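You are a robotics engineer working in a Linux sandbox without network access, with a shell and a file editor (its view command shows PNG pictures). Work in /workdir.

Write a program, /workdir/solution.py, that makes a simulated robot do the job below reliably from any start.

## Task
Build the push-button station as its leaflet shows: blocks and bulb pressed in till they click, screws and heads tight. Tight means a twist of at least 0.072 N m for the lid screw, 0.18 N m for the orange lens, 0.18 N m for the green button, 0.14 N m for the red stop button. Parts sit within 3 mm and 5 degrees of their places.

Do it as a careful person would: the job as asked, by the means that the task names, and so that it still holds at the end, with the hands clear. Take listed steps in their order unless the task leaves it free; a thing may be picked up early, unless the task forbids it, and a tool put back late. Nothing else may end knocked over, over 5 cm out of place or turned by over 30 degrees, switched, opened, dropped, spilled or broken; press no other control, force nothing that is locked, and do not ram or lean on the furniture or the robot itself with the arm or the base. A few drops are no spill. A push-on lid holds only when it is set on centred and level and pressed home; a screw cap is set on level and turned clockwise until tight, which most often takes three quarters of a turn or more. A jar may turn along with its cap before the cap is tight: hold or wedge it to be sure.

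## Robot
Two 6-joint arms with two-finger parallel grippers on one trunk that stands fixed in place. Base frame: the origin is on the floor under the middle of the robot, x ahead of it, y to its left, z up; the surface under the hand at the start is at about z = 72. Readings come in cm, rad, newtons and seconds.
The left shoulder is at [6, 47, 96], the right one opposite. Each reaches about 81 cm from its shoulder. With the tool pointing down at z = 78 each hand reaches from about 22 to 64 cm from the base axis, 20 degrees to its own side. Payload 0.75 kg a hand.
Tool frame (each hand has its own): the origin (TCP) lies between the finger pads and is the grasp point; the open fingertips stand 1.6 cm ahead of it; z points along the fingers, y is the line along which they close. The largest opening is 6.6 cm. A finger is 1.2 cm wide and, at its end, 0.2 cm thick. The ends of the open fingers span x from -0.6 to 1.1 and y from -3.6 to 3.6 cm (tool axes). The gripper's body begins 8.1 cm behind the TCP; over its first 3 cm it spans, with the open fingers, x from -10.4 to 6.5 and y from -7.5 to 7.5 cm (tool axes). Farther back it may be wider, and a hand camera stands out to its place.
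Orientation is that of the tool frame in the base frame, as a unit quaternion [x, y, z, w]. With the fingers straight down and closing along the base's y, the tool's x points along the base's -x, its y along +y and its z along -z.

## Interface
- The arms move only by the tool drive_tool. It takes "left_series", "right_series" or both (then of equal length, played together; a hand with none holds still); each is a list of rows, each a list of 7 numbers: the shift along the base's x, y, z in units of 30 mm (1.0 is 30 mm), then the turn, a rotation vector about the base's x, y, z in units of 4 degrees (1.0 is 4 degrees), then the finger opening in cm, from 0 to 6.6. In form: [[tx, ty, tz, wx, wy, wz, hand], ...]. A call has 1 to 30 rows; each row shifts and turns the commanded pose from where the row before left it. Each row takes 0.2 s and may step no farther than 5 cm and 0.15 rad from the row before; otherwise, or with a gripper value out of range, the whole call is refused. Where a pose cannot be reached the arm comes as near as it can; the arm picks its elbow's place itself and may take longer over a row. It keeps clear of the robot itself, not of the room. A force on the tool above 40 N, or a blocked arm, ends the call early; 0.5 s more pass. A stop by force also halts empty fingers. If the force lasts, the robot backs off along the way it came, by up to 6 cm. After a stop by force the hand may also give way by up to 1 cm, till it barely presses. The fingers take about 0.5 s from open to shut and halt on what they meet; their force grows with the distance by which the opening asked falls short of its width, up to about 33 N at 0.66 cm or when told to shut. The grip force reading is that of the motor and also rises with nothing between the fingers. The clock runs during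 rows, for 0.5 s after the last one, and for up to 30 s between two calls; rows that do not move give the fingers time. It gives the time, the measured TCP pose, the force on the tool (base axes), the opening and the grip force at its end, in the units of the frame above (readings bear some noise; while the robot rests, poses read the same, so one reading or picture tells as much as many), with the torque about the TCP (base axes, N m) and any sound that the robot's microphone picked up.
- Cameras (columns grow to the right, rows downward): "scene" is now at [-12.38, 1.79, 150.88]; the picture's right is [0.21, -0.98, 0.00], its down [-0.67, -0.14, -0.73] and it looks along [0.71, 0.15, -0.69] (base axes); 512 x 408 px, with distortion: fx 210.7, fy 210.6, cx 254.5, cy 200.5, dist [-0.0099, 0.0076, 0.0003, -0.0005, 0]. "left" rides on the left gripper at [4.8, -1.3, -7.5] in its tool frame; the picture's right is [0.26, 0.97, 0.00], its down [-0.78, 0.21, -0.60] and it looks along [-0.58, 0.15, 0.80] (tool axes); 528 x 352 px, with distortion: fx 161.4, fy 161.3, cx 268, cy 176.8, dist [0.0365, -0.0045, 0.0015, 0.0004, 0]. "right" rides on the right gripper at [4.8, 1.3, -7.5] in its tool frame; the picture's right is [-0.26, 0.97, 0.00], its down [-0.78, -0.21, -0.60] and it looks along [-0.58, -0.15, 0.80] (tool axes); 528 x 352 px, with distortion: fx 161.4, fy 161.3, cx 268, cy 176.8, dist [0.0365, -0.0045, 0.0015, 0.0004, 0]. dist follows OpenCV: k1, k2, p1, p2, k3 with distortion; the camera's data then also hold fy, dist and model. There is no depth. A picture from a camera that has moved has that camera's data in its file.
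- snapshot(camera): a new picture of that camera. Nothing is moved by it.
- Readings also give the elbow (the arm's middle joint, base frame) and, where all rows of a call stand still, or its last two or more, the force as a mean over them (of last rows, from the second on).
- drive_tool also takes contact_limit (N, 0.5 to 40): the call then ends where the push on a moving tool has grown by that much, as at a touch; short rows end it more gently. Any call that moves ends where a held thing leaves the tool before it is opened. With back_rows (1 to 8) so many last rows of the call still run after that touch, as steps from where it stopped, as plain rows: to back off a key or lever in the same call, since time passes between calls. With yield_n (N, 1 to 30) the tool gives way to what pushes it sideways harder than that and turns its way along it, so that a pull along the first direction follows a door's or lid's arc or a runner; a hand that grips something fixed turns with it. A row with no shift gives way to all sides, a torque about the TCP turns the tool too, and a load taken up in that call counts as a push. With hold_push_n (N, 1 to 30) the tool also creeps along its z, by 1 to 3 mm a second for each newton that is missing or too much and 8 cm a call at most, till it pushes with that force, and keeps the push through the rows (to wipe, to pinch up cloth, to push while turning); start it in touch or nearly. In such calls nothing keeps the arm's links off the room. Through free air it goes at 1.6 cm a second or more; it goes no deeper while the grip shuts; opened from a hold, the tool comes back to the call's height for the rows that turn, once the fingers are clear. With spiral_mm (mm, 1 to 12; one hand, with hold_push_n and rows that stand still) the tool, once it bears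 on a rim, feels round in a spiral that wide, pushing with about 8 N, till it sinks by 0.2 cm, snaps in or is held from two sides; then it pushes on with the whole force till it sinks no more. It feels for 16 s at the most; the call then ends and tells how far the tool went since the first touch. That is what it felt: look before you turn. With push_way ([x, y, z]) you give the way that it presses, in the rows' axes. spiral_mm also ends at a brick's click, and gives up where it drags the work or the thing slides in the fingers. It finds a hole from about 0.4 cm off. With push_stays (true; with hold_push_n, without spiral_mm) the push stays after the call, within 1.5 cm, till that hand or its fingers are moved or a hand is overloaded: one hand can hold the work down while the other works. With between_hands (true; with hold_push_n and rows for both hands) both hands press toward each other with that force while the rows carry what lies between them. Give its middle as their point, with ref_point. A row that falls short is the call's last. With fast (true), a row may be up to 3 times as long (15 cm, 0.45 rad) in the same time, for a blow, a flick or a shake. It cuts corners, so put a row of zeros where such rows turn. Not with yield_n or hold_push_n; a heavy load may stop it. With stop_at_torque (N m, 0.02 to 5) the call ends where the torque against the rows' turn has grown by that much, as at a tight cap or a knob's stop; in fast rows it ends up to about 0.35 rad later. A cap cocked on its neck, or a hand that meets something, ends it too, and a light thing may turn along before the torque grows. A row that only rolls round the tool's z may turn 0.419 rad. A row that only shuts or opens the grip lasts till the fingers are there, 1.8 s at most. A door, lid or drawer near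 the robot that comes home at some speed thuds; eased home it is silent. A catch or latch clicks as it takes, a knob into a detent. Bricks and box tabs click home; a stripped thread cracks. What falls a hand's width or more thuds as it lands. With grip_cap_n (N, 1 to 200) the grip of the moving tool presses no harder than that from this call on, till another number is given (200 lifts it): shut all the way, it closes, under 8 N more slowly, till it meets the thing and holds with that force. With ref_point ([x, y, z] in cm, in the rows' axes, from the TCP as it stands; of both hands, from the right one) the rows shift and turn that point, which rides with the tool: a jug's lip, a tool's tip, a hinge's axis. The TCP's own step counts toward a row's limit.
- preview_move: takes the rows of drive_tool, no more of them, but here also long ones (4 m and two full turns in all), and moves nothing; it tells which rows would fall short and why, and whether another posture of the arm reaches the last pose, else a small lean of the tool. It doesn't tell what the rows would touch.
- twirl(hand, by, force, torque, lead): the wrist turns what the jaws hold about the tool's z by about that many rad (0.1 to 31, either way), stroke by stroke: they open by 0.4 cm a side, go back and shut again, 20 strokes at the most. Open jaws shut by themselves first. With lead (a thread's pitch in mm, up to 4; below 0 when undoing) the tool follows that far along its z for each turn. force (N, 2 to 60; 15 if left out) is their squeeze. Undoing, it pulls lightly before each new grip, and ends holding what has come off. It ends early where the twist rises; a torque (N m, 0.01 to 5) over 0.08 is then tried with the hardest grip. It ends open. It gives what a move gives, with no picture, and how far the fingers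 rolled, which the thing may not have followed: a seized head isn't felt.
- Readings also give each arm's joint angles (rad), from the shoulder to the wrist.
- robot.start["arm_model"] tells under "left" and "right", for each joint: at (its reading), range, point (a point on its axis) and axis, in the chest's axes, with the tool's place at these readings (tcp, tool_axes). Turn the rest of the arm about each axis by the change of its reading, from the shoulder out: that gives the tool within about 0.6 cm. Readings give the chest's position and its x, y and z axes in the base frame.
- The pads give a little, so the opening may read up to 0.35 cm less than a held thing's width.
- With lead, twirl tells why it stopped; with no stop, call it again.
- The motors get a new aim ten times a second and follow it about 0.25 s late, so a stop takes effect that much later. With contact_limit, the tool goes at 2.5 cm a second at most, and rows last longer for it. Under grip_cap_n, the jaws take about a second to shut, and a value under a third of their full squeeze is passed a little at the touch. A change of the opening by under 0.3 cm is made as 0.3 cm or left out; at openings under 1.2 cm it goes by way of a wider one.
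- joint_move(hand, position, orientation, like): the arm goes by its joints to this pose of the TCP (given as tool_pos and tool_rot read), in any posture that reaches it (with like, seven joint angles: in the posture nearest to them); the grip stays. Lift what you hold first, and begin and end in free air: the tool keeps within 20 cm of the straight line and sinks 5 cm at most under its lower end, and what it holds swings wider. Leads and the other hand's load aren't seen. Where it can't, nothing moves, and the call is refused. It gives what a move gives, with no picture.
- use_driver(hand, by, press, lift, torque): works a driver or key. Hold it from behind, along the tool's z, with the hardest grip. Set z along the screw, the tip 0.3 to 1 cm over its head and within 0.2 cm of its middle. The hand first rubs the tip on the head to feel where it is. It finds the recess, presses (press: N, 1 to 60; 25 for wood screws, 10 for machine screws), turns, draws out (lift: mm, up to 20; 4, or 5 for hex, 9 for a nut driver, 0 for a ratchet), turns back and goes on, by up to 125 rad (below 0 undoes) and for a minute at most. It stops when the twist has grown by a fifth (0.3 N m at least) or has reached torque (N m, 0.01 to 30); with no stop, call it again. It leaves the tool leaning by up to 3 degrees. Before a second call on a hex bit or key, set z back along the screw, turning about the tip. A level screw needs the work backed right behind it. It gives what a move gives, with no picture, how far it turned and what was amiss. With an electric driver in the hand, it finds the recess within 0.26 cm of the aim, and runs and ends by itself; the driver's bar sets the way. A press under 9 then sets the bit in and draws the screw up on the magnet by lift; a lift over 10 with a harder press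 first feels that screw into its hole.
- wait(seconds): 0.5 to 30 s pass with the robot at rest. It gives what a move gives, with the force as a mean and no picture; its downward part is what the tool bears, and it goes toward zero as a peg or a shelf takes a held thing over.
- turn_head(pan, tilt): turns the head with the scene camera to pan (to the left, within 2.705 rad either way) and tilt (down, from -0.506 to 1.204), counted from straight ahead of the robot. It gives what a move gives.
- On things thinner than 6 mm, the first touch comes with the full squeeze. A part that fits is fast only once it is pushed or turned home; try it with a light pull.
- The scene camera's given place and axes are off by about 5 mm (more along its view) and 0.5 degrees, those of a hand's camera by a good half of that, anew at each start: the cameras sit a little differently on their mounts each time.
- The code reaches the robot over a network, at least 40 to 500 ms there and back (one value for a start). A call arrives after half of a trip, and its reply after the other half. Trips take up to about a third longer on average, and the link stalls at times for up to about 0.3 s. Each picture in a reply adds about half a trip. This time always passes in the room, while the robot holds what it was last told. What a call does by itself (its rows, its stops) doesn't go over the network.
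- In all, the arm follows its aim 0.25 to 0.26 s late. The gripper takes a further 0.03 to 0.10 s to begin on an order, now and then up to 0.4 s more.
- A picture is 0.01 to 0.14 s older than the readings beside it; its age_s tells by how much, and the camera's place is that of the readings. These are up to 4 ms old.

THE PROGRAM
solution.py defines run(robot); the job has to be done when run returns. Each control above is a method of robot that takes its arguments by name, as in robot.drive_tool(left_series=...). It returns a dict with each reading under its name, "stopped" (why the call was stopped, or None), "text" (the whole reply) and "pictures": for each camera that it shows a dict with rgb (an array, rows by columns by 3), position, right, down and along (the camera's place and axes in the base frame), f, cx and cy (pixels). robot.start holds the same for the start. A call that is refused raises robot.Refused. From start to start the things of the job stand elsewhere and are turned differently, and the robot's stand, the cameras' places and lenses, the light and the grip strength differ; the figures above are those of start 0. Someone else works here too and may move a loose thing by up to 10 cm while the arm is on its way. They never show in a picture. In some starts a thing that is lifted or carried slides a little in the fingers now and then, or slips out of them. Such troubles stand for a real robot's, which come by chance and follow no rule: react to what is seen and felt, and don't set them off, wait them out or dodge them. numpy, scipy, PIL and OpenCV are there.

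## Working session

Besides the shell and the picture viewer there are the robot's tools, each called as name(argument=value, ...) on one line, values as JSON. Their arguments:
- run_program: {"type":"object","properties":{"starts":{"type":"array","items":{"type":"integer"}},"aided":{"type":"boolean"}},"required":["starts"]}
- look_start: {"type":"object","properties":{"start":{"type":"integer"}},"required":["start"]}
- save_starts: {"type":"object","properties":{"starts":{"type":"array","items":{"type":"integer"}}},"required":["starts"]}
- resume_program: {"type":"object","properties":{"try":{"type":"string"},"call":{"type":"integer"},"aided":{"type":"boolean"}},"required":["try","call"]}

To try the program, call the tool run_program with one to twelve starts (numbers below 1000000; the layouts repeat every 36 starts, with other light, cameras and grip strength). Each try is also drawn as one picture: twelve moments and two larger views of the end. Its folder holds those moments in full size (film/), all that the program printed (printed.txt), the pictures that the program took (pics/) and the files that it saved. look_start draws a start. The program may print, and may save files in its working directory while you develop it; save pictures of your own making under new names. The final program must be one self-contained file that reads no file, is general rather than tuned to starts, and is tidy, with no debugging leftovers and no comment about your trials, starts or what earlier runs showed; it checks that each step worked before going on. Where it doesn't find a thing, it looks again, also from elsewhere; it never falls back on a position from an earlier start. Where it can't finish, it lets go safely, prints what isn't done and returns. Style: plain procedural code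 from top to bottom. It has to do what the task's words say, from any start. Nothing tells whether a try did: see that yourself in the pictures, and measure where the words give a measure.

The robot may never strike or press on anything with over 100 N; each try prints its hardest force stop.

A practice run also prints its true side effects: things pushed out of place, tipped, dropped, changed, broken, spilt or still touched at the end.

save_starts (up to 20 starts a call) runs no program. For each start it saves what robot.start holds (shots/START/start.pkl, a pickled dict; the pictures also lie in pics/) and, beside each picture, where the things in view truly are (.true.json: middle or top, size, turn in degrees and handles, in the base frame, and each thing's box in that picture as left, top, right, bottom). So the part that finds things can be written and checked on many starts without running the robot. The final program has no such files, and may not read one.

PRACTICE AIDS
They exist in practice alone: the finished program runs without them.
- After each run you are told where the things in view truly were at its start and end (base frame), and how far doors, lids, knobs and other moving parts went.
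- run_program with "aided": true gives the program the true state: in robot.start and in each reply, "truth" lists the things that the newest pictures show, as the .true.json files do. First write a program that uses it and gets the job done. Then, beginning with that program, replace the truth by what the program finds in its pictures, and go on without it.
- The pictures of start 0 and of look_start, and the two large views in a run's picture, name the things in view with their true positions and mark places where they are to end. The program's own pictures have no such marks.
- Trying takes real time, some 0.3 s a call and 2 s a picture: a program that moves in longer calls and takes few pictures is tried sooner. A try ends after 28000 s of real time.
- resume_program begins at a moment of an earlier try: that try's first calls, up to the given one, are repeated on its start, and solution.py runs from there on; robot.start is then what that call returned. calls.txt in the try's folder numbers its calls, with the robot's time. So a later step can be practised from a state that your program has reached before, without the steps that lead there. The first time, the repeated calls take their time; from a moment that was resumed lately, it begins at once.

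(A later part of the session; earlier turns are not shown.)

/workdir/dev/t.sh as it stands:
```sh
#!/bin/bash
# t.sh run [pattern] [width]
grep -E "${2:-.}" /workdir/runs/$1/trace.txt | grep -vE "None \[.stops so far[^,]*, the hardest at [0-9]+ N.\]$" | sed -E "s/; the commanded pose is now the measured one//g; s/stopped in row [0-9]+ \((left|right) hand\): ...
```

```bash
cd /workdir; python - <<'EOF'
import glob,re,numpy as np
for f in sorted(glob.glob('runs/0[34]*/trace.txt')):
    out=[];z=[];name=''
    for l in open(f):
        m=re.match(r'\[(\d+) \d+s\] (\w+) (.*)',l)
        if not m: continue
        if m[2]=='settled': name=m[3].split()[0][0]
        if m[2]=='press':
            a=[np.array(x.split(),float) for x in re.findall(r'\[([^]]*)\]',m[3])]; z.append((int(m[3].split()[0]),a[0][2],a[1][2]))
        elif z and m[2]!='NOTE': out.append('%s:%d/%.0fN(%.2f)%s'%(name,z[-1][0],max(k[2] for k in z),z[0][1]-z[-1][1],'!' if m[2]=='SETBACK' else '')); z=[]
    if out: print(f[5:-10],*out)
EOF
dev/t.sh 041_start25 . 140 | sed -n '/SETBACK/,/fit the lid/p' | grep -vE " station " | tail -12; dev/t.sh 041_start25 "PLAN bulb"
```

```text
034_start0 w:20/19N(0.13)
034_start12 w:20/19N(0.11) g:16/18N(0.11) r:16/19N(0.12) b:24/19N(0.68)
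034_start34 w:12/15N(0.11) g:16/17N(0.10) r:16/14N(0.13) b:12/13N(0.40)
034_start9 w:16/21N(0.06) g:16/16N(0.10) r:12/19N(0.06) b:20/15N(0.55)
040_start19 w:16/16N(0.11) g:20/19N(0.16) r:28/20N(0.15) b:16/18N(0.45)
040_start2 w:16/19N(0.11) g:20/18N(0.13)
040_start24 w:16/17N(0.09) g:24/19N(0.14) r:24/24N(0.16) b:16/16N(0.54)
040_start28 w:16/16N(0.10) g:28/22N(0.14) r:20/20N(0.14) b:12/19N(0.37)
040_start5 w:36/32N(0.34)! w:24/23N(0.12) g:20/22N(0.12) r:24/24N(0.11) b:32/26N(0.53)
041_start0 w:16/17N(0.13) g:20/18N(0.12) r:16/19N(0.11) b:16/17N(0.39)
041_start12 w:20/21N(0.12) g:16/16N(0.08) r:20/18N(0.14) b:24/19N(0.64)
041_start16 w:20/20N(0.08) g:16/14N(0.09) r:20/20N(0.13) b:16/15N(0.51)
041_start18 w:20/19N(0.13) g:20/21N(0.12) r:16/17N(0.10) b:16/15N(0.45)
041_start2 w:16/22N(0.10) g:24/21N(0.14) r:20/20N(0.13) b:8/15N(0.00)
041_start23 w:16/19N(0.10) g:20/19N(0.09) r:36/33N(0.01)! r:16/18N(0.09) b:16/14N(0.44)
041_start25 w:20/20N(0.15) g:16/16N(0.11) r:20/20N(0.12) b:36/31N(0.82)! b:16/18N(0.50)
041_start27 w:20/24N(0.10) g:24/22N(0.11) r:20/20N(0.11) b:24/18N(0.47)
041_start30 w:20/18N(0.10) g:16/17N(0.14) r:20/22N(0.19) b:24/20N(0.57)
041_start33 w:16/22N(0.09) g:20/16N(0.14) r:16/18N(0.12) b:24/19N(0.50)
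041_start35 w:16/22N(0.12)
041_start4 w:16/20N(0.12) g:20/16N(0.16) r:20/22N(0.16) b:20/18N(0.40)
[405 798s] aligned bulb 2 [-.045 -.069 1.09 -.01 -.004 .001]
[408 801s] lower .108 [.045 -.069 .742 -.01 -.011 .] [-4.4 5.4 6.]
[409 818s] ['the left tool went since the first touch: [-.26, .16, -.23]']
[409 818s] felt [-.181 .083 .528 -.012 -.041 .01] [-.17 .4 4.43]
[413 820s] hand .698 [.018 -.025 -.044 .012 .01 .011] 1.06
[413 820s] settled bulb [-.011 .029 .546 .006 -.043 .001] [1.3 2.1 5.8]
[414 822s] press 8 [48.165 5.921 76.925] [1.1 1.9 13.3]
[415 824s] press 12 [48.178 5.899 76.84] [1. 4.1 17.3]
[416 825s] ['heard: snap']
[416 825s] press 16 [48.149 5.928 76.423] [4.1 1.6 17.9]
[428 848s] check bulb .782 [-.008 .038 .013 .014 -.045 -.002]
[428 848s] CHECKPOINT fit the lid cpu 35 real 1097
[266 525s] PLAN bulb left True 1.658 1.18 [-.038 .642 -.766] [-.007 -.766 -.643]
[342 672s] PLAN bulb left True 1.68 1.18 [-.197 -.742 -.641] [.621 .168 -.766]
```

```bash
cd /workdir; dev/t.sh 041_start0 . 190 | sed -n '/^\[129[0-9]/,/^\[1400/p' | grep -vE " station " | head -16; echo; dev/t.sh 041_start2 . 150 | sed -n '/fit the orange/,/SETBACK/p' | grep -vE " station "; echo;  dev/t.sh 041_start12 . 190 | grep -B6 -A4 "limit at"
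```

```text
[1291 2256s] lower .014 [.076 -.015 .786 .003 .001 -.] [1.8 -.5 9.6]
[1294 2259s] hand .6 [-.017 -.02 .036 .012 -.016 .006] 2.86
[1296 2262s] hand .599 [-.022 .001 .026 -.005 -.007 -.002] 2.86
[1298 2267s] aligned green button 1 [.015 -.01 1.016 .003 .002 .004]
[1300 2268s] lower -.047 [.028 -.009 .847 .005 .002 .006] [-1.6 -.2 10.8]
[1301 2273s] it sank and bears again, or is held from two sides ['the right tool went since the first touch: [.1, .03, -.61]'
[1301 2273s] felt [.124 .028 .245 .006 .002 .004] [.09 .24 3.66]
[1302 2273s] hand .601 [.037 .005 -.025 . -.023 -.001] 2.86
[1302 2273s] settled green button [.09 .036 .303 .017 -.02 .005] [.09 .24 3.66]
[1312 2289s] check green button .399 [.062 .024 -.353 .017 -.059 -.007]
[1319 2307s] check green button .292 [.103 .011 -.533 .019 -.04 -.005]
[1319 2307s] SETBACK the green button does not sit in its place
[1321 2310s] ['left hand out of reach, approached as far as the arm can: row 5 (row 5: the arm is stretched; short by .8 cm and .0 rad)']
[1321 2310s] SETBACK the left arm stopped: out of reach
[1383 2427s] survey .698
[1389 2441s] inspect green button .507 [47.85 -4.159 74.392]

[1385 2398s] CHECKPOINT fit the orange lens cpu 80 real 2788
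[1391 2412s] inspect orange lens .633 [33.917 -27.756 74.218]
[1391 2412s] PLAN orange lens right True .037 2.96 [-.124 -.122 -.985] [-.08 -.154 -.985]
[1393 2416s] hover .815 [.058 .024 -.064 .002 -.006 .001]
[1400 2425s] grip 2.82 2.96 [-.067 -.086 -.061 .004 -.001 .01]
[1402 2426s] hand .69 [.012 -.038 .022 .008 .021 .003] 2.82
[1404 2429s] hand .655 [-.127 -.006 -.043 .019 -.191 .005] 2.82
[1406 2432s] hand .675 [.147 .002 -.027 -.017 .187 -.004] 2.82
[1408 2434s] hand .67 [-.16 -.009 .018 .013 -.193 .003] 2.82
[1410 2436s] hand .713 [.154 .017 -.044 -.023 .197 -.005] 2.82
[1410 2436s] SETBACK the orange lens has slid in the fingers

[421 831s] hand .818 [-.035 .004 -.025 -.036 -.103 .017] 2.07
[421 831s] station .623 [-.048 .088 .012 -.002 -.003 -.002]
[427 844s] hand .801 [-.004 .001 .002 -.006 -.008 .005] 2.07
[427 844s] station .801 [-.004 .049 .044 -.011 -.008 -.003]
[437 869s] aligned lid 2 [.042 .069 .677 .003 -.003 .004]
[439 872s] lower .033 [.273 .122 .357 .005 -.016 .01] [2.5 2.4 6.7]
[440 884s] the force on the tool passed its limit at 40 N (the readings are from after the stop) ['the right tool went since the first touch: [-.19, -.57, -.35]', 'stops so far: 1, the harde
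[440 884s] felt [.101 -.366 .017 .017 -.022 .015] [.81 1.2 3.66]
[441 884s] hand .804 [-.016 .003 .027 .001 .038 -.009] 2.07
[441 884s] station .72 [-.118 -.153 .218 -. .003 .018]
[441 884s] settled lid [.086 -.196 -.163 . .005 .003] [.81 1.2 3.66]
```

```bash
cd /workdir; wc -l src/*; cat solution.py; cat dev/devrun.py; cat dev/build.py
```

```text
     9 src/00_head.py
   115 src/10_geometry.py
    86 src/20_shapes.py
    89 src/25_kit.py
    71 src/27_parts.py
   166 src/30_vision.py
   217 src/40_arm.py
    77 src/45_room.py
   220 src/50_survey.py
   301 src/60_finding.py
   110 src/70_planning.py
   163 src/80_handling.py
   179 src/85_fitting.py
    58 src/86_tightening.py
    87 src/87_station.py
   125 src/88_driver.py
    79 src/90_run.py
  2152 total
import sys; sys.path.insert(0,'/workdir/dev')
from devrun import *
def run(robot):
    whole(robot)
"dev harness: logs calls, keeps views"
import base
from base import *
T0=os.times().elapsed
class Spy:
    def __init__(s,robot,n=0): s._r=robot; s.Refused=robot.Refused; s.start=robot.start; s.truth={}; s.f=open('trace.txt','w'); s.n=n; s.clock=0; s.note(robot.start); s.last=robot.start
    def note(s,r):
        for t in r.get('truth',[]): s.truth[t['name']+(str(round(t['centre'][1])) if t['name']=='lid screw' else '')]=t
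        s.clock=r.get('clock',s.clock)
    def __getattr__(s,name):
        def call(**kw):
            s.n+=1
            try: r=getattr(s._r,name)(**kw)
            except s.Refused as e: s.log('REFUSED',name,e); raise
            s.note(r); s.last=r
            notes=[l for l in r['text'].split('\n') if l and not l.startswith(('clock','left_','right_','chest','head pan','left joints','right joints','taken','truth'))]
            if notes or r.get('stopped'): s.log('NOTE',name,r.get('stopped'),notes)
            return r
        return call
    def log(s,*a): print(f'[{s.n} {s.clock:.0f}s]',*[round(float(x),3) if isinstance(x,(float,np.floating)) else x for x in a],file=s.f,flush=True)
def slim(v): return {k:x for k,x in v.items() if k not in('tone','tints','open')}
def debug(tag,cell,*a,dump=None,spy=None):
    r=cell['robot']
    if spy and 'truth' in r.start:
        r.snapshot(camera=spy['hand']); spot=cell['poses'][a[0]][:3,3]
        a=(*a,[(t['centre'][2],t['yaw']-r.truth['station case']['yaw']) for t in r.last['truth'] if np.linalg.norm((t['centre']-spot)[:2])<2.5 and t['name'][-4:]==a[0][-4:]])
    if a and isinstance(a[0],dict) and 'rgb' in a[0]:
        os.makedirs('dbg',exist_ok=True); v,sh,T=a[:3]; a=a[3:]
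        px=project(v,apply(T,sh['edges'][:,:3]))[0].clip(0,(528,352)); c=(px.min(0)+px.max(0))/2; h=int(np.ptp(px,axis=0).max()/2+14)
        im=draw(v,[(sh,T)],sc=max(1,round(200/h)),crop=(c,h)); im=cv2.resize(im,(360,360),interpolation=cv2.INTER_AREA)
        cv2.putText(im,f'{r.n} {tag}',(4,14),0,0.5,(0,255,255),1); cv2.imwrite(f'dbg/{r.n:04d}_{tag}.png',im)
        pickle.dump((slim(v),T),open(f'dbg/{r.n:04d}_{tag}.pkl','wb'))
    if dump: os.makedirs('dbg',exist_ok=True); pickle.dump(([slim(v) for v in dump],{k:v for k,v in cell.items() if k!='robot'},a,r.truth),open(f'dbg/{r.n:04d}_{tag}_all.pkl','wb'))
    r.log(tag,*a)
base.debug=debug
def checkpoint(cell,tag=''):
    r=cell['robot']; os.makedirs('ck',exist_ok=True); pickle.dump({k:v for k,v in cell.items() if k!='robot'},open(f'ck/{r.n}.pkl','wb')); r.log('CHECKPOINT',tag,'cpu %.0f real %.0f'%(time.process_time(),os.times().elapsed-T0))
base.checkpoint=checkpoint
def begin(robot,ck=None):
    if robot.start['clock']>0:
        start=os.getcwd().split('_')[-1]; best=None
        for f in sorted(glob.glob(f'/workdir/runs/*_{start}/ck/*.pkl')):
            run=os.path.dirname(os.path.dirname(f)); n=int(os.path.basename(f)[:-4])
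            if not os.path.exists(run+'/calls.txt'): continue
            t=[float(l.split()[1]) for l in open(run+'/calls.txt') if l.split()[0]==str(n)]
            if t and (best is None or abs(t[0]-robot.start['clock'])<=best[0]): best=(abs(t[0]-robot.start['clock']),f,n)
        cell=pickle.load(open(best[1],'rb')); cell['robot']=Spy(robot,best[2]); cell['robot'].log('RESUMED',best); return cell
    return new_cell(Spy(robot))
def whole(robot,steps=None,upto=None,tries=3):
    cell=begin(robot); steps=steps or list_steps(); cell.setdefault('step',0); base.print=lambda *a:None
    while cell['step']<len(steps[:upto]):
        w,*a=steps[cell['step']]; checkpoint(cell,w)
        if not attempt(cell,*a,tries=tries): print('FAILED',w); debug('FAILED',cell,w); break
        cell['step']+=1
    attempt(cell,stand_clear,tries=2); checkpoint(cell,'end'); return cell
def start_no(): return int(os.getcwd().split('start')[-1].split('_')[0])
def inject(names,share=0.5):
    "opens the fingers part way through the first travel with each of these parts"
    names=list(names); real=base.travel
    def travel(cell,arm,T,opening=None):
        if arm['holds'] in names:
            names.remove(arm['holds']); S=tool_pose(arm); real(cell,arm,nudge(S,share*difference(T,S)))
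            gap=arm['gap']; set_fingers(cell,arm,gap+1.5,3); set_fingers(cell,arm,0,3); debug('INJECTED',cell,arm['holds'],held_pose(arm)[:3,3])
            raise Setback('injected drop')
        real(cell,arm,T,opening)
    base.travel=travel
import glob,re,ast,sys
parts=[]
for f in sorted(glob.glob('/workdir/src/*.py')):
    parts.append(''.join(l for l in open(f) if not re.match(r'\s*(debug|checkpoint)\(',l)).strip('\n'))
s='\n\n\n'.join(parts)+'\n'
tree=ast.parse(s)
out=sys.argv[1] if len(sys.argv)>1 else '/workdir/solution.py'
open(out,'w').write(s)
names=[n.name for n in tree.body if isinstance(n,(ast.FunctionDef,ast.ClassDef))]+[x.id for n in tree.body if isinstance(n,ast.Assign) for t in n.targets for x in ast.walk(t) if isinstance(x,ast.Name)]+[a.name for n in tree.body if isinstance(n,ast.ImportFrom) for a in n.names]
loads={x.id for x in ast.walk(tree) if isinstance(x,ast.Name) and isinstance(x.ctx,ast.Load)}
print('unused globals',[n for n in names if n not in loads and n!='run'])
import builtins
for fn in tree.body:
    if isinstance(fn,ast.FunctionDef):
        st={x.id for x in ast.walk(fn) if isinstance(x,ast.Name) and isinstance(x.ctx,ast.Store)}|{a.arg for x in ast.walk(fn) if isinstance(x,ast.arguments) for a in x.args+x.kwonlyargs+[y for y in (x.vararg,x.kwarg) if y]}|{x.name for x in ast.walk(fn) if isinstance(x,(ast.FunctionDef,ast.ExceptHandler)) and x is not fn and x.name}
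        ld={x.id for x in ast.walk(fn) if isinstance(x,ast.Name) and isinstance(x.ctx,ast.Load)}
        if st-ld-{'_'}: print(fn.name,'unused',st-ld-{'_'})
        und=ld-st-set(names)-set(dir(builtins))-{'np','cv2'}
        if und: print(fn.name,'UNDEFINED',und)
        if (st&set(names)): print(fn.name,'shadows',st&set(names))
print(len(s.split('\n')),'lines; longest',max(map(len,s.split('\n'))))
```

```bash
cd /workdir; cat src/85_fitting.py src/86_tightening.py
```

```text
# ---------------------------------------------------------------- fitting parts
# A "place" is a part's pose in the frame of the case.

def spiral(step, count):
    """Offsets that cover a disc evenly, from its middle outward."""
    return [step * k ** 0.5 * np.array([cos(2.4 * k), sin(2.4 * k)]) for k in (0, *range(count - 1))]


def station_in(cell, view):
    """Where the case, with all that is fitted to it, appears in a view, and the share of its edges found."""
    T, others = cell["poses"]["case"], solids_about(cell, ["case", *cell["fitted"]])
    result = fit([view], station_shape(cell), T, near_pose(T, (0.4, 0.4, 0.1), (0.5, 0.5, 2)), (8, 4, 2, 2), others)
    if result[1] < 0.6:
        starts = [T @ standing(x, y, 0, yaw) for x, y, yaw in product((-0.6, 0.6), (-0.6, 0.6), (-0.1, 0, 0.1))]
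        result = best_fit([result] + [fit([view], station_shape(cell), start, near_pose(start, (0.5, 0.5, 0.1), (0.5, 0.5, 3)),
                                          (10, 5, 3, 2), others) for start in starts])
    debug("station", cell, view, station_shape(cell), result[0], result[1], difference(result[0], T))
    return result[:2]


def sight_station(cell, view):
    seen, found = station_in(cell, view)
    if found < 0.35:
        cell["lost"] = True
        raise Setback("the case is not where it was")
    move_station(cell, seen)
    return seen


def held_pose(arm):
    return tool_pose(arm) @ arm["in hand"]


def feel_round(cell, arm):
    """Lets the held part seek its hole under a light push."""
    rows = {arm["hand"] + "_series": [[0] * 6 + [arm["opening"]]] * 3}
    take_readings(cell, cell["robot"].drive_tool(**rows, hold_push_n=3, spiral_mm=3, push_way=[0, 0, -1]))
    arm["aim"], arm["synced"] = arm["q"].copy(), False


def correct_depth(arm, excess):
    """A part that touches too high up is farther from the camera than it looked."""
    eye = inverse(tool_pose(arm)) @ camera_at(arm["hand"], arm["errors"], arm["q"])
    along = unit(arm["in hand"][:3, 3] - eye[:3, 3])
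    arm["as gripped"] = shift(0.8 * np.clip(excess, -0.15, 0.3) * along) @ arm["in hand"]


def settle(cell, arm, place):
    """Lowers a part that has passed the rim. Returns whether it is seen to be in."""
    goal, proud = cell["poses"]["case"] @ place, PARTS[arm["holds"]]["proud"]
    lower(cell, arm, arm["in hand"][:3, 3], goal[:3, 3] + 0.5 * proud * Z, give=0.4, gently=arm["holds"] in PLATES)
    felt = difference(held_pose(arm), goal) * np.eye(6)[2]
    view, seen = look_at_hand(cell, arm)
    off = difference(held_pose(arm), sight_station(cell, view) @ place) if seen else felt
    debug("settled", cell, arm["holds"], off, arm["force"])
    return off[2] < proud + 0.25 and hypot(*off[:2]) < 0.5 and hypot(*off[3:5]) < 0.25


def sink_screw(cell, arm, place):
    """Lowers a screw into the lid as far as it goes. Returns whether it is well in."""
    goal = apply(cell["poses"]["case"] @ place, 0.3 * Z)
    height = lower(cell, arm, arm["in hand"][:3, 3], goal, give=0.4, gently=True) + 0.3
    debug("sunk", cell, height, held_pose(arm)[:3, 3] - goal, arm["force"])
    if height > SHANK - 1:
        correct_depth(arm, height - SHANK)
    return height < 2


def set_in(cell, arm, place):
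    """Brings the held part over its place and feels its way past the rim."""
    name, clicks = arm["holds"], cell["clicks"]
    entry, proud = PARTS[name]["entry"], PARTS[name]["proud"]
    pivots = name in SCREWS + PLATES
    for attempt, offset in enumerate(spiral(0.04, 10 if pivots else 5)):
        goal = sight_station(cell, carry(cell, arm, cell["poses"]["case"] @ place, entry + 3)) @ place
        align(cell, arm, shift((entry + 0.5) * Z) @ goal @ inverse(arm["in hand"]), arm["in hand"][:3, 3], 0.3)
        goal = sight_station(cell, look_at_hand(cell, arm)[0]) @ place
        foot = arm["in hand"][:3, 3]
        align(cell, arm, shift((*offset, entry + 0.2)) @ goal @ inverse(arm["in hand"]), foot, 0.05)
        debug("aligned", cell, name, attempt, difference(held_pose(arm), goal))
        lower(cell, arm, foot, goal[:3, 3] + max(0.5 * proud, entry - 0.4) * Z, give=0.3, gently=pivots)
        sunk = entry - difference(held_pose(arm), goal)[2]
        debug("lower", cell, sunk, difference(held_pose(arm), goal), arm["force"])
        if sunk < 0.19:
            correct_depth(arm, -sunk)
            if attempt and not pivots:
                feel_round(cell, arm)
                sunk = entry - difference(held_pose(arm), goal)[2]
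                debug("felt", cell, difference(held_pose(arm), goal), arm["force"])
        if (sunk >= 0.19 and (sink_screw if name in SCREWS else settle)(cell, arm, place)) or cell["clicks"] > clicks:
            return
        lift(cell, arm, entry + 2.5)
    raise Setback(f"the {name} did not go in")


def press_home(cell, arm, clicks):
    """Presses harder and harder till more clicks than these have been heard."""
    aim = arm["aim"]
    for force in range(8, 44, 4):
        if cell["clicks"] == clicks and np.linalg.norm(arm["force"]) < 32:
            send(cell, arm, [aim + bearing(arm, -force * Z)] * 2)
            debug("press", cell, force, held_pose(arm)[:3, 3], arm["force"])
    send(cell, arm, [aim])
    if cell["clicks"] == clicks:
        raise Setback(f"the {arm['holds']} did not click")


def measure_fit(cell, arm, name, place):
    """How far a part sits from its place, as seen from three sides; None if it is not seen there."""
    shape, case = PARTS[name]["shape"], cell["poses"]["case"]
    views = look_from(cell, arm, close_poses(cell, arm, apply(case @ place, PARTS[name]["corners"].max(0) * Z), [name]))
    sightings = [station_in(cell, view) for view in views]
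    move_station(cell, best_fit(sightings)[0])
    case, others = cell["poses"]["case"], solids_about(cell, [name])
    for view, (seen, _) in zip(views, sightings):
        view["camera"] = case @ inverse(seen) @ view["camera"]
    if name in SCREWS:
        views += [steely(view) for view in views]
    starts = [shift(k * Z) @ case @ place for k in (0, 0.3, 0.6)] + [cell["poses"][name]]
    T, found, _ = best_fit([fit(views, shape, T, near_pose(T, 0.3, 4), (reach, 3, 2, 2), others)
                            for T in starts for reach in (3, 6)])
    debug("check", cell, views[0], shape, T, name, found, difference(inverse(case) @ T, place), dump=views[:3])
    cell["poses"][name] = T
    return difference(inverse(case) @ T, place) if found > (0.3 if name in SNAPS + SCREWS else 0.42) else None


def close_enough(part, off, proud):
    top = off[:3] + np.cross(off[3:], part["corners"].max(0) * Z)
    return (hypot(*top[:2]) < 0.3 and -0.17 < off[2] < proud + 0.15 and hypot(*off[3:5]) < 0.02 + 0.2 / part["radius"]
            and (part["turns"] == ROUND or abs(off[5]) < radians(4)))


def sits_well(cell, arm, name, place, proud):
    """Whether a part is seen in its place, standing at most so much proud. In doubt the other hand looks too."""
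    offs = (measure_fit(cell, viewer, name, place) for viewer in (arm, other_arm(cell, arm)))
    return any(off is not None and close_enough(PARTS[name], off, proud) for off in offs)


def fetch(cell, name, goals):
    """Gets a located part into a hand in a grip that suits one of the goals. Returns the arm and that goal."""
    for _ in range(6):
        move = plan(cell, name, goals)
        debug("PLAN", cell, name, move["arm"]["hand"], move["final"], move["cost"], move["width"], (move["from"] @ move["grip"])[:3, 2], (move["to"] @ move["grip"])[:3, 2])
        pick(cell, name, move)
        if move["final"]:
            return move["arm"], move["to"]
        put_down(cell, move["arm"], move["to"])
        locate(cell, name)
    raise Setback(f"no good grip on the {name} was found")


def install(cell, name):
    """Brings a part to its place in the station, and checks that it sits there. What has clicked in is not pulled out again."""
    locate(cell, name)
    part, case = PARTS[name], cell["poses"]["case"]
    place = shift(part["place"])
    if name not in cell["clicked"] or np.linalg.norm(middle_of(cell, name) - apply(case @ place, part["middle"])) > 1:
        above = shift((1.4 if name in SCREWS else 0.5 * part["proud"]) * Z)
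        arm, goal = fetch(cell, name, [case @ place @ above])
        place, clicks = inverse(case) @ goal @ inverse(above), cell["clicks"]
        set_in(cell, arm, place)
        if name in SNAPS:
            press_home(cell, arm, clicks)
            cell["clicked"].append(name)
        let_go(cell, arm)
        if not sits_well(cell, arm, name, place, part["proud"]):
            raise Setback(f"the {name} does not sit in its place")
    cell["fitted"][name] = place
    for inside in SNAPS if name == "lid" else []:
        cell["fitted"].pop(inside, None), cell["poses"].pop(inside, None)
        cell["done"].append(inside)


def keep_straight(cell, name):
    """Fits a plate anew if the work on its neighbours has shifted it."""
    place = cell["fitted"].get(name)
    if place is None or not sits_well(cell, cell["arms"]["right"], name, place, PARTS[name]["proud"]):
        cell["fitted"].pop(name, None)
        install(cell, name)
# ---------------------------------------------------------------- turning with the fingers

def upright_tool(arm, case, name, height, roll, point):
    """The pose of an upright tool, rolled by an angle, that has one of its points at a height over a part's place."""
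    spot = apply(case, PARTS[name]["place"] + height * Z)
    return pointing(arm["hand"], spot, 0) @ pose(rot_z(roll)) @ shift(-point)


def turn_wrist(cell, arm, steps, torque, point=np.zeros(3)):
    """Turns the tool clockwise about one of its points. Returns after how many rad the twist rose to a torque, if at all."""
    command, start = forward(arm["hand"], arm["aim"]), arm["q"][5]
    aims = [joints_for(arm["hand"], command @ pose(rot_z(angle), point) @ shift(-point)) for angle in np.cumsum(steps)]
    stop = drive(cell, arm, aims, stop_at_torque=torque)
    return abs(arm["q"][5] - start) if stop and "torque" in stop else np.inf


def twist_head(cell, arm, name, steps, offset, torque):
    """Grips a head from above, its axis offset from the wrist's along the pads, and turns it. Returns as turn_wrist."""
    _, height, width = THREADS[name]
    hold = name, height + FINGER_TIP, -sum(steps) / 2, offset * X
    travel(cell, arm, shift(3 * Z) @ upright_tool(arm, cell["poses"]["case"], *hold), width + 1.2)
    T = upright_tool(arm, sight_station(cell, photograph(cell, arm)), *hold)
    align(cell, arm, shift(0.4 * Z) @ T, TIPS, 0.07)
    lower(cell, arm, TIPS, apply(T, TIPS), give=0.3)
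    grip(cell, arm)
    debug("gripped", cell, apply(inverse(T) @ tool_pose(arm), TIPS) - TIPS, arm["force"], arm["gap"])
    turned = turn_wrist(cell, arm, steps, torque) if abs(arm["gap"] - width) < 0.3 else np.inf
    debug("turned", cell, name, torque, turned, arm["moment"][2], arm["force"], arm["gap"], spy=arm)
    relax(cell, arm)
    set_fingers(cell, arm, width + 1.2, 3)
    lift(cell, arm, 3.2)
    return turned


def run_down(cell, name):
    """Turns a screw in with the fingers, till it is seen to be down or they can do no more."""
    arm = cell["arms"]["right"]
    make_way(cell, arm)
    for strokes in (5, 3):
        for _ in range(strokes):
            twist_head(cell, arm, name, [0.2] * 28, 0.1, 0.2)
        off = measure_fit(cell, arm, name, cell["fitted"][name])
        if off is not None and off[2] < 0.15:
            return


def tighten(cell, name):
    """Runs a head down and then twists it well past what is asked, till a new grip meets that twist at once."""
    arm, needed = cell["arms"]["right"], HEADS[name][0]
    make_way(cell, arm)
    for _ in range(12):
        if twist_head(cell, arm, name, [0.2] * 28, 0.1, 0.8 * needed) < np.inf:
            if any(twist_head(cell, arm, name, [0.1] * 16, 0.25, 1.25 * needed) < 0.8 for _ in range(2)):
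                break
    else:
        raise Setback(f"the {name} did not get tight")
    if not sits_well(cell, arm, name, cell["fitted"][name], 0.1):
        raise Setback(f"the {name} is not screwed right down")
```

```bash
cd /workdir; cat src/87_station.py src/90_run.py
```

```text
# ---------------------------------------------------------------- moving the station

def lane(start, end, margin):
    """The room that the case sweeps as it slides between two poses."""
    corners = filler((-5.5 - margin, 5.5 + margin), (-11.5 - margin, 11.5 + margin), (-1, 3))["solids"][0][0]
    return hull(np.vstack([apply(start, corners), apply(end, corners)]))


def within(shape, points):
    return any(((points @ planes[:, :3].T + planes[:, 3]).max(1) < 0).any() for _, planes in shape["solids"])


def in_the_way(cell):
    swept = moved(join(*cell["lanes"]), cell["poses"]["board"])
    return [name for name, T in cell["poses"].items() if name in KIT and name not in cell["fitted"]
            and screw_hole(cell, name, T[:3, 3]) is None and within(swept, apply(T, PARTS[name]["corners"]))]


def plan_route(cell):
    """The case's poses on the board on its way round the screws' holder, to where the right hand can stand upright over it."""
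    board = cell["poses"]["board"]
    stops = [shift((-8.3, y, 0)) for y in range(-1, -25, -1)]
    near = [T for T in stops if np.linalg.norm((apply(board @ T, SCREW_SPAN * Y) - shoulder("right"))[:2]) < 53]
    return {"home": inverse(board) @ cell["poses"]["case"], "corner": stops[0], "berth": (near or stops[-1:])[0]}


def clear_route(cell):
    """Puts aside the parts that lie on the case's way."""
    search(cell, survey(cell))
    route = cell["route"] = plan_route(cell)
    cell["lanes"] = [lane(route["corner"], route[end], 2) for end in ("home", "berth")]
    debug("berth", cell, route["berth"][:3, 3], in_the_way(cell))
    for name in in_the_way(cell):
        locate(cell, name)
        if name in in_the_way(cell):
            goals = [T for T, _ in resting_places(cell, relief(cell, [name]), PARTS[name])]
            put_down(cell, *fetch(cell, name, [T for T in goals if T[2, 2] > 0.9] or goals))
    cell["lanes"] = []


def slide_case(cell, stop):
    """Takes the case by one end and slides it to a stop of its route."""
    start, goal, grips = cell["poses"]["case"], cell["poses"]["board"] @ cell["route"][stop], grips_of(STATION)
    way = difference(goal, start)
    if hypot(*way[:2]) < 1.5 and abs(way[5]) < radians(6):
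        return
    path = np.array([nudge(start, share * way) for share in np.linspace(0, 1, 5)])
    room = relief(cell, ["case", *cell["fitted"]])
    outward = np.where(grips[0][:, 1, 3] * grips[0][:, 1, 2] < -1, grips[2], np.inf)
    costs = np.array([holding_costs(arm, room, path, grips).mean(0) + outward for arm in cell["arms"].values()])
    if not np.isfinite(costs.min()):
        raise Setback("the case is out of reach")
    hand, best = np.unravel_index(costs.argmin(), costs.shape)
    arm, hold = list(cell["arms"].values())[hand], grips[0][best]
    make_way(cell, arm)
    travel(cell, arm, start @ hold @ shift(-7 * Z), 6.6)
    start = sight_station(cell, photograph(cell, arm))
    T = start @ hold
    align(cell, arm, T @ shift(-5 * Z), TIPS, 0.1, -T[:3, 2])
    lower(cell, arm, TIPS, apply(T, TIPS), -T[:3, 2], 0.8)
    grip(cell, arm)
    debug("casegrip", cell, arm["hand"], costs.min(), arm["gap"], T[:3, 2], difference(tool_pose(arm), T))
    if abs(arm["gap"] - 5.8) > 0.35 or tool_pose(arm)[2, 3] > T[2, 3] + 0.7:
        raise Setback("the case was not gripped")
    command = tool_pose(arm)
    hold = inverse(start) @ command
    for gain in (1, 0.7, 0.6, 0.5, 0.5):
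        step = difference(goal @ hold, tool_pose(arm)) * (1, 1, 0, 0, 0, 1)
        debug("slide", cell, step, arm["force"], tool_pose(arm)[2, 3] - (goal @ hold)[2, 3])
        if np.linalg.norm(step[:2]) < 0.7:
            break
        shares = np.linspace(0, gain, int(np.linalg.norm(step[:2]) / 0.5) + 3)[1:]
        follow(cell, arm, [readings_for(arm, nudge(command, share * step)) for share in shares], push=4 * Z)
        command = nudge(command, gain * step)
    relax(cell, arm)
    T = tool_pose(arm)
    move_station(cell, T @ inverse(hold))
    set_fingers(cell, arm, 6.6, 3)
    shift_command(cell, arm, [-k * T[:3, 2] for k in range(1, 8)])
    view, board = photograph(cell, arm), cell["poses"]["board"]
    starts, others = [shift(k * unit(way[:3])) @ board for k in (0, 0.5, 1)], solids_about(cell, ["board"])
    fits = [fit([view], BOARD, T, lying_near(T, 0.5, 1), (6, 3, 2), others) for T in starts]
    cell["poses"]["board"] = levelled(best_fit(fits)[0], BOARD_TOP)
    off = difference(sight_station(cell, view), goal)
    debug("slid", cell, off, difference(cell["poses"]["board"], board))
    if hypot(*off[:2]) > 1.8 or abs(off[5]) > radians(8):
        raise Setback("the case did not slide to its place")
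# ---------------------------------------------------------------- the job

def list_steps():
    """The steps of the job in the leaflet's order, each as its wording, its action and the action's arguments."""
    steps = []
    for name in KIT:
        if name in HEADS:
            plate = PLATES[list(HEADS).index(name)]
            steps.append((f"keep the {plate} straight", keep_straight, plate))
        steps.append((f"fit the {name}", install, name))
        if name == "lid":
            steps += [("clear the case's way", clear_route), ("pull the case near", slide_case, "corner"),
                      ("slide the case to the right", slide_case, "berth")]
        if name == SCREWS[-1]:
            steps += [(f"turn the {screw} in", run_down, screw) for screw in SCREWS]
            steps += [("tighten the screws", drive_screws), ("put the screwdriver back", put_driver_back)]
        if name in HEADS:
            steps.append((f"tighten the {name}", tighten, name))
    return steps + [("slide the case to the middle", slide_case, "corner"), ("push the case back", slide_case, "home")]


def free_hands(cell):
    """Lays aside what the hands hold and lifts them clear."""
    for arm in cell["arms"].values():
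        if arm["holds"] and arm["gap"] > 0.2:
            lift(cell, arm, 4)
            look_at_hand(cell, arm)
            if arm["holds"] == "screwdriver" and "driver's rest" in cell:
                lay_driver_down(cell, arm)
            else:
                lay_aside(cell, arm)
        elif tool_pose(arm)[2, 3] < BOARD_TOP + 15:
            set_fingers(cell, arm, max(arm["opening"], arm["gap"] + 1), 3)
            lift(cell, arm, 6)
        arm["holds"] = None


def attempt(cell, action, *arguments, tries=6):
    """Does something, beginning it anew after a setback. Returns whether it worked."""
    for count in range(tries):
        for arm in cell["arms"].values():
            arm["shunned"] = [*arm["shunned"], tool_pose(arm)] if count else []
        try:
            if count:
                free_hands(cell)
            if count > 1 or cell["lost"]:
                search(cell, survey(cell))
                cell["lost"] = False
            action(cell, *arguments)
            return True
        except (Setback, cell["robot"].Refused) as trouble:
            print(f"Setback: {trouble}")
            debug("SETBACK", cell, trouble)
    return False


def stand_clear(cell):
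    free_hands(cell)
    for arm in cell["arms"].values():
        park(cell, arm)


def new_cell(robot):
    cell = {"robot": robot, "arms": {hand: new_arm(hand) for hand in SIDE}, "poses": {}, "fitted": {}, "done": [],
            "leads": {}, "clicks": 0, "clicked": [], "lanes": [], "lost": True}
    take_readings(cell, robot.start)
    return cell


def run(robot):
    cell, steps = new_cell(robot), list_steps()
    while steps and attempt(cell, *steps[0][1:]):
        steps.pop(0)
    if len(steps) > 2 and "route" in cell and attempt(cell, free_hands):
        if all(attempt(cell, *step[1:]) for step in steps[-2:]):
            del steps[-2:]
    attempt(cell, stand_clear)
    for step in steps:
        print(f"Not done: {step[0]}")
```

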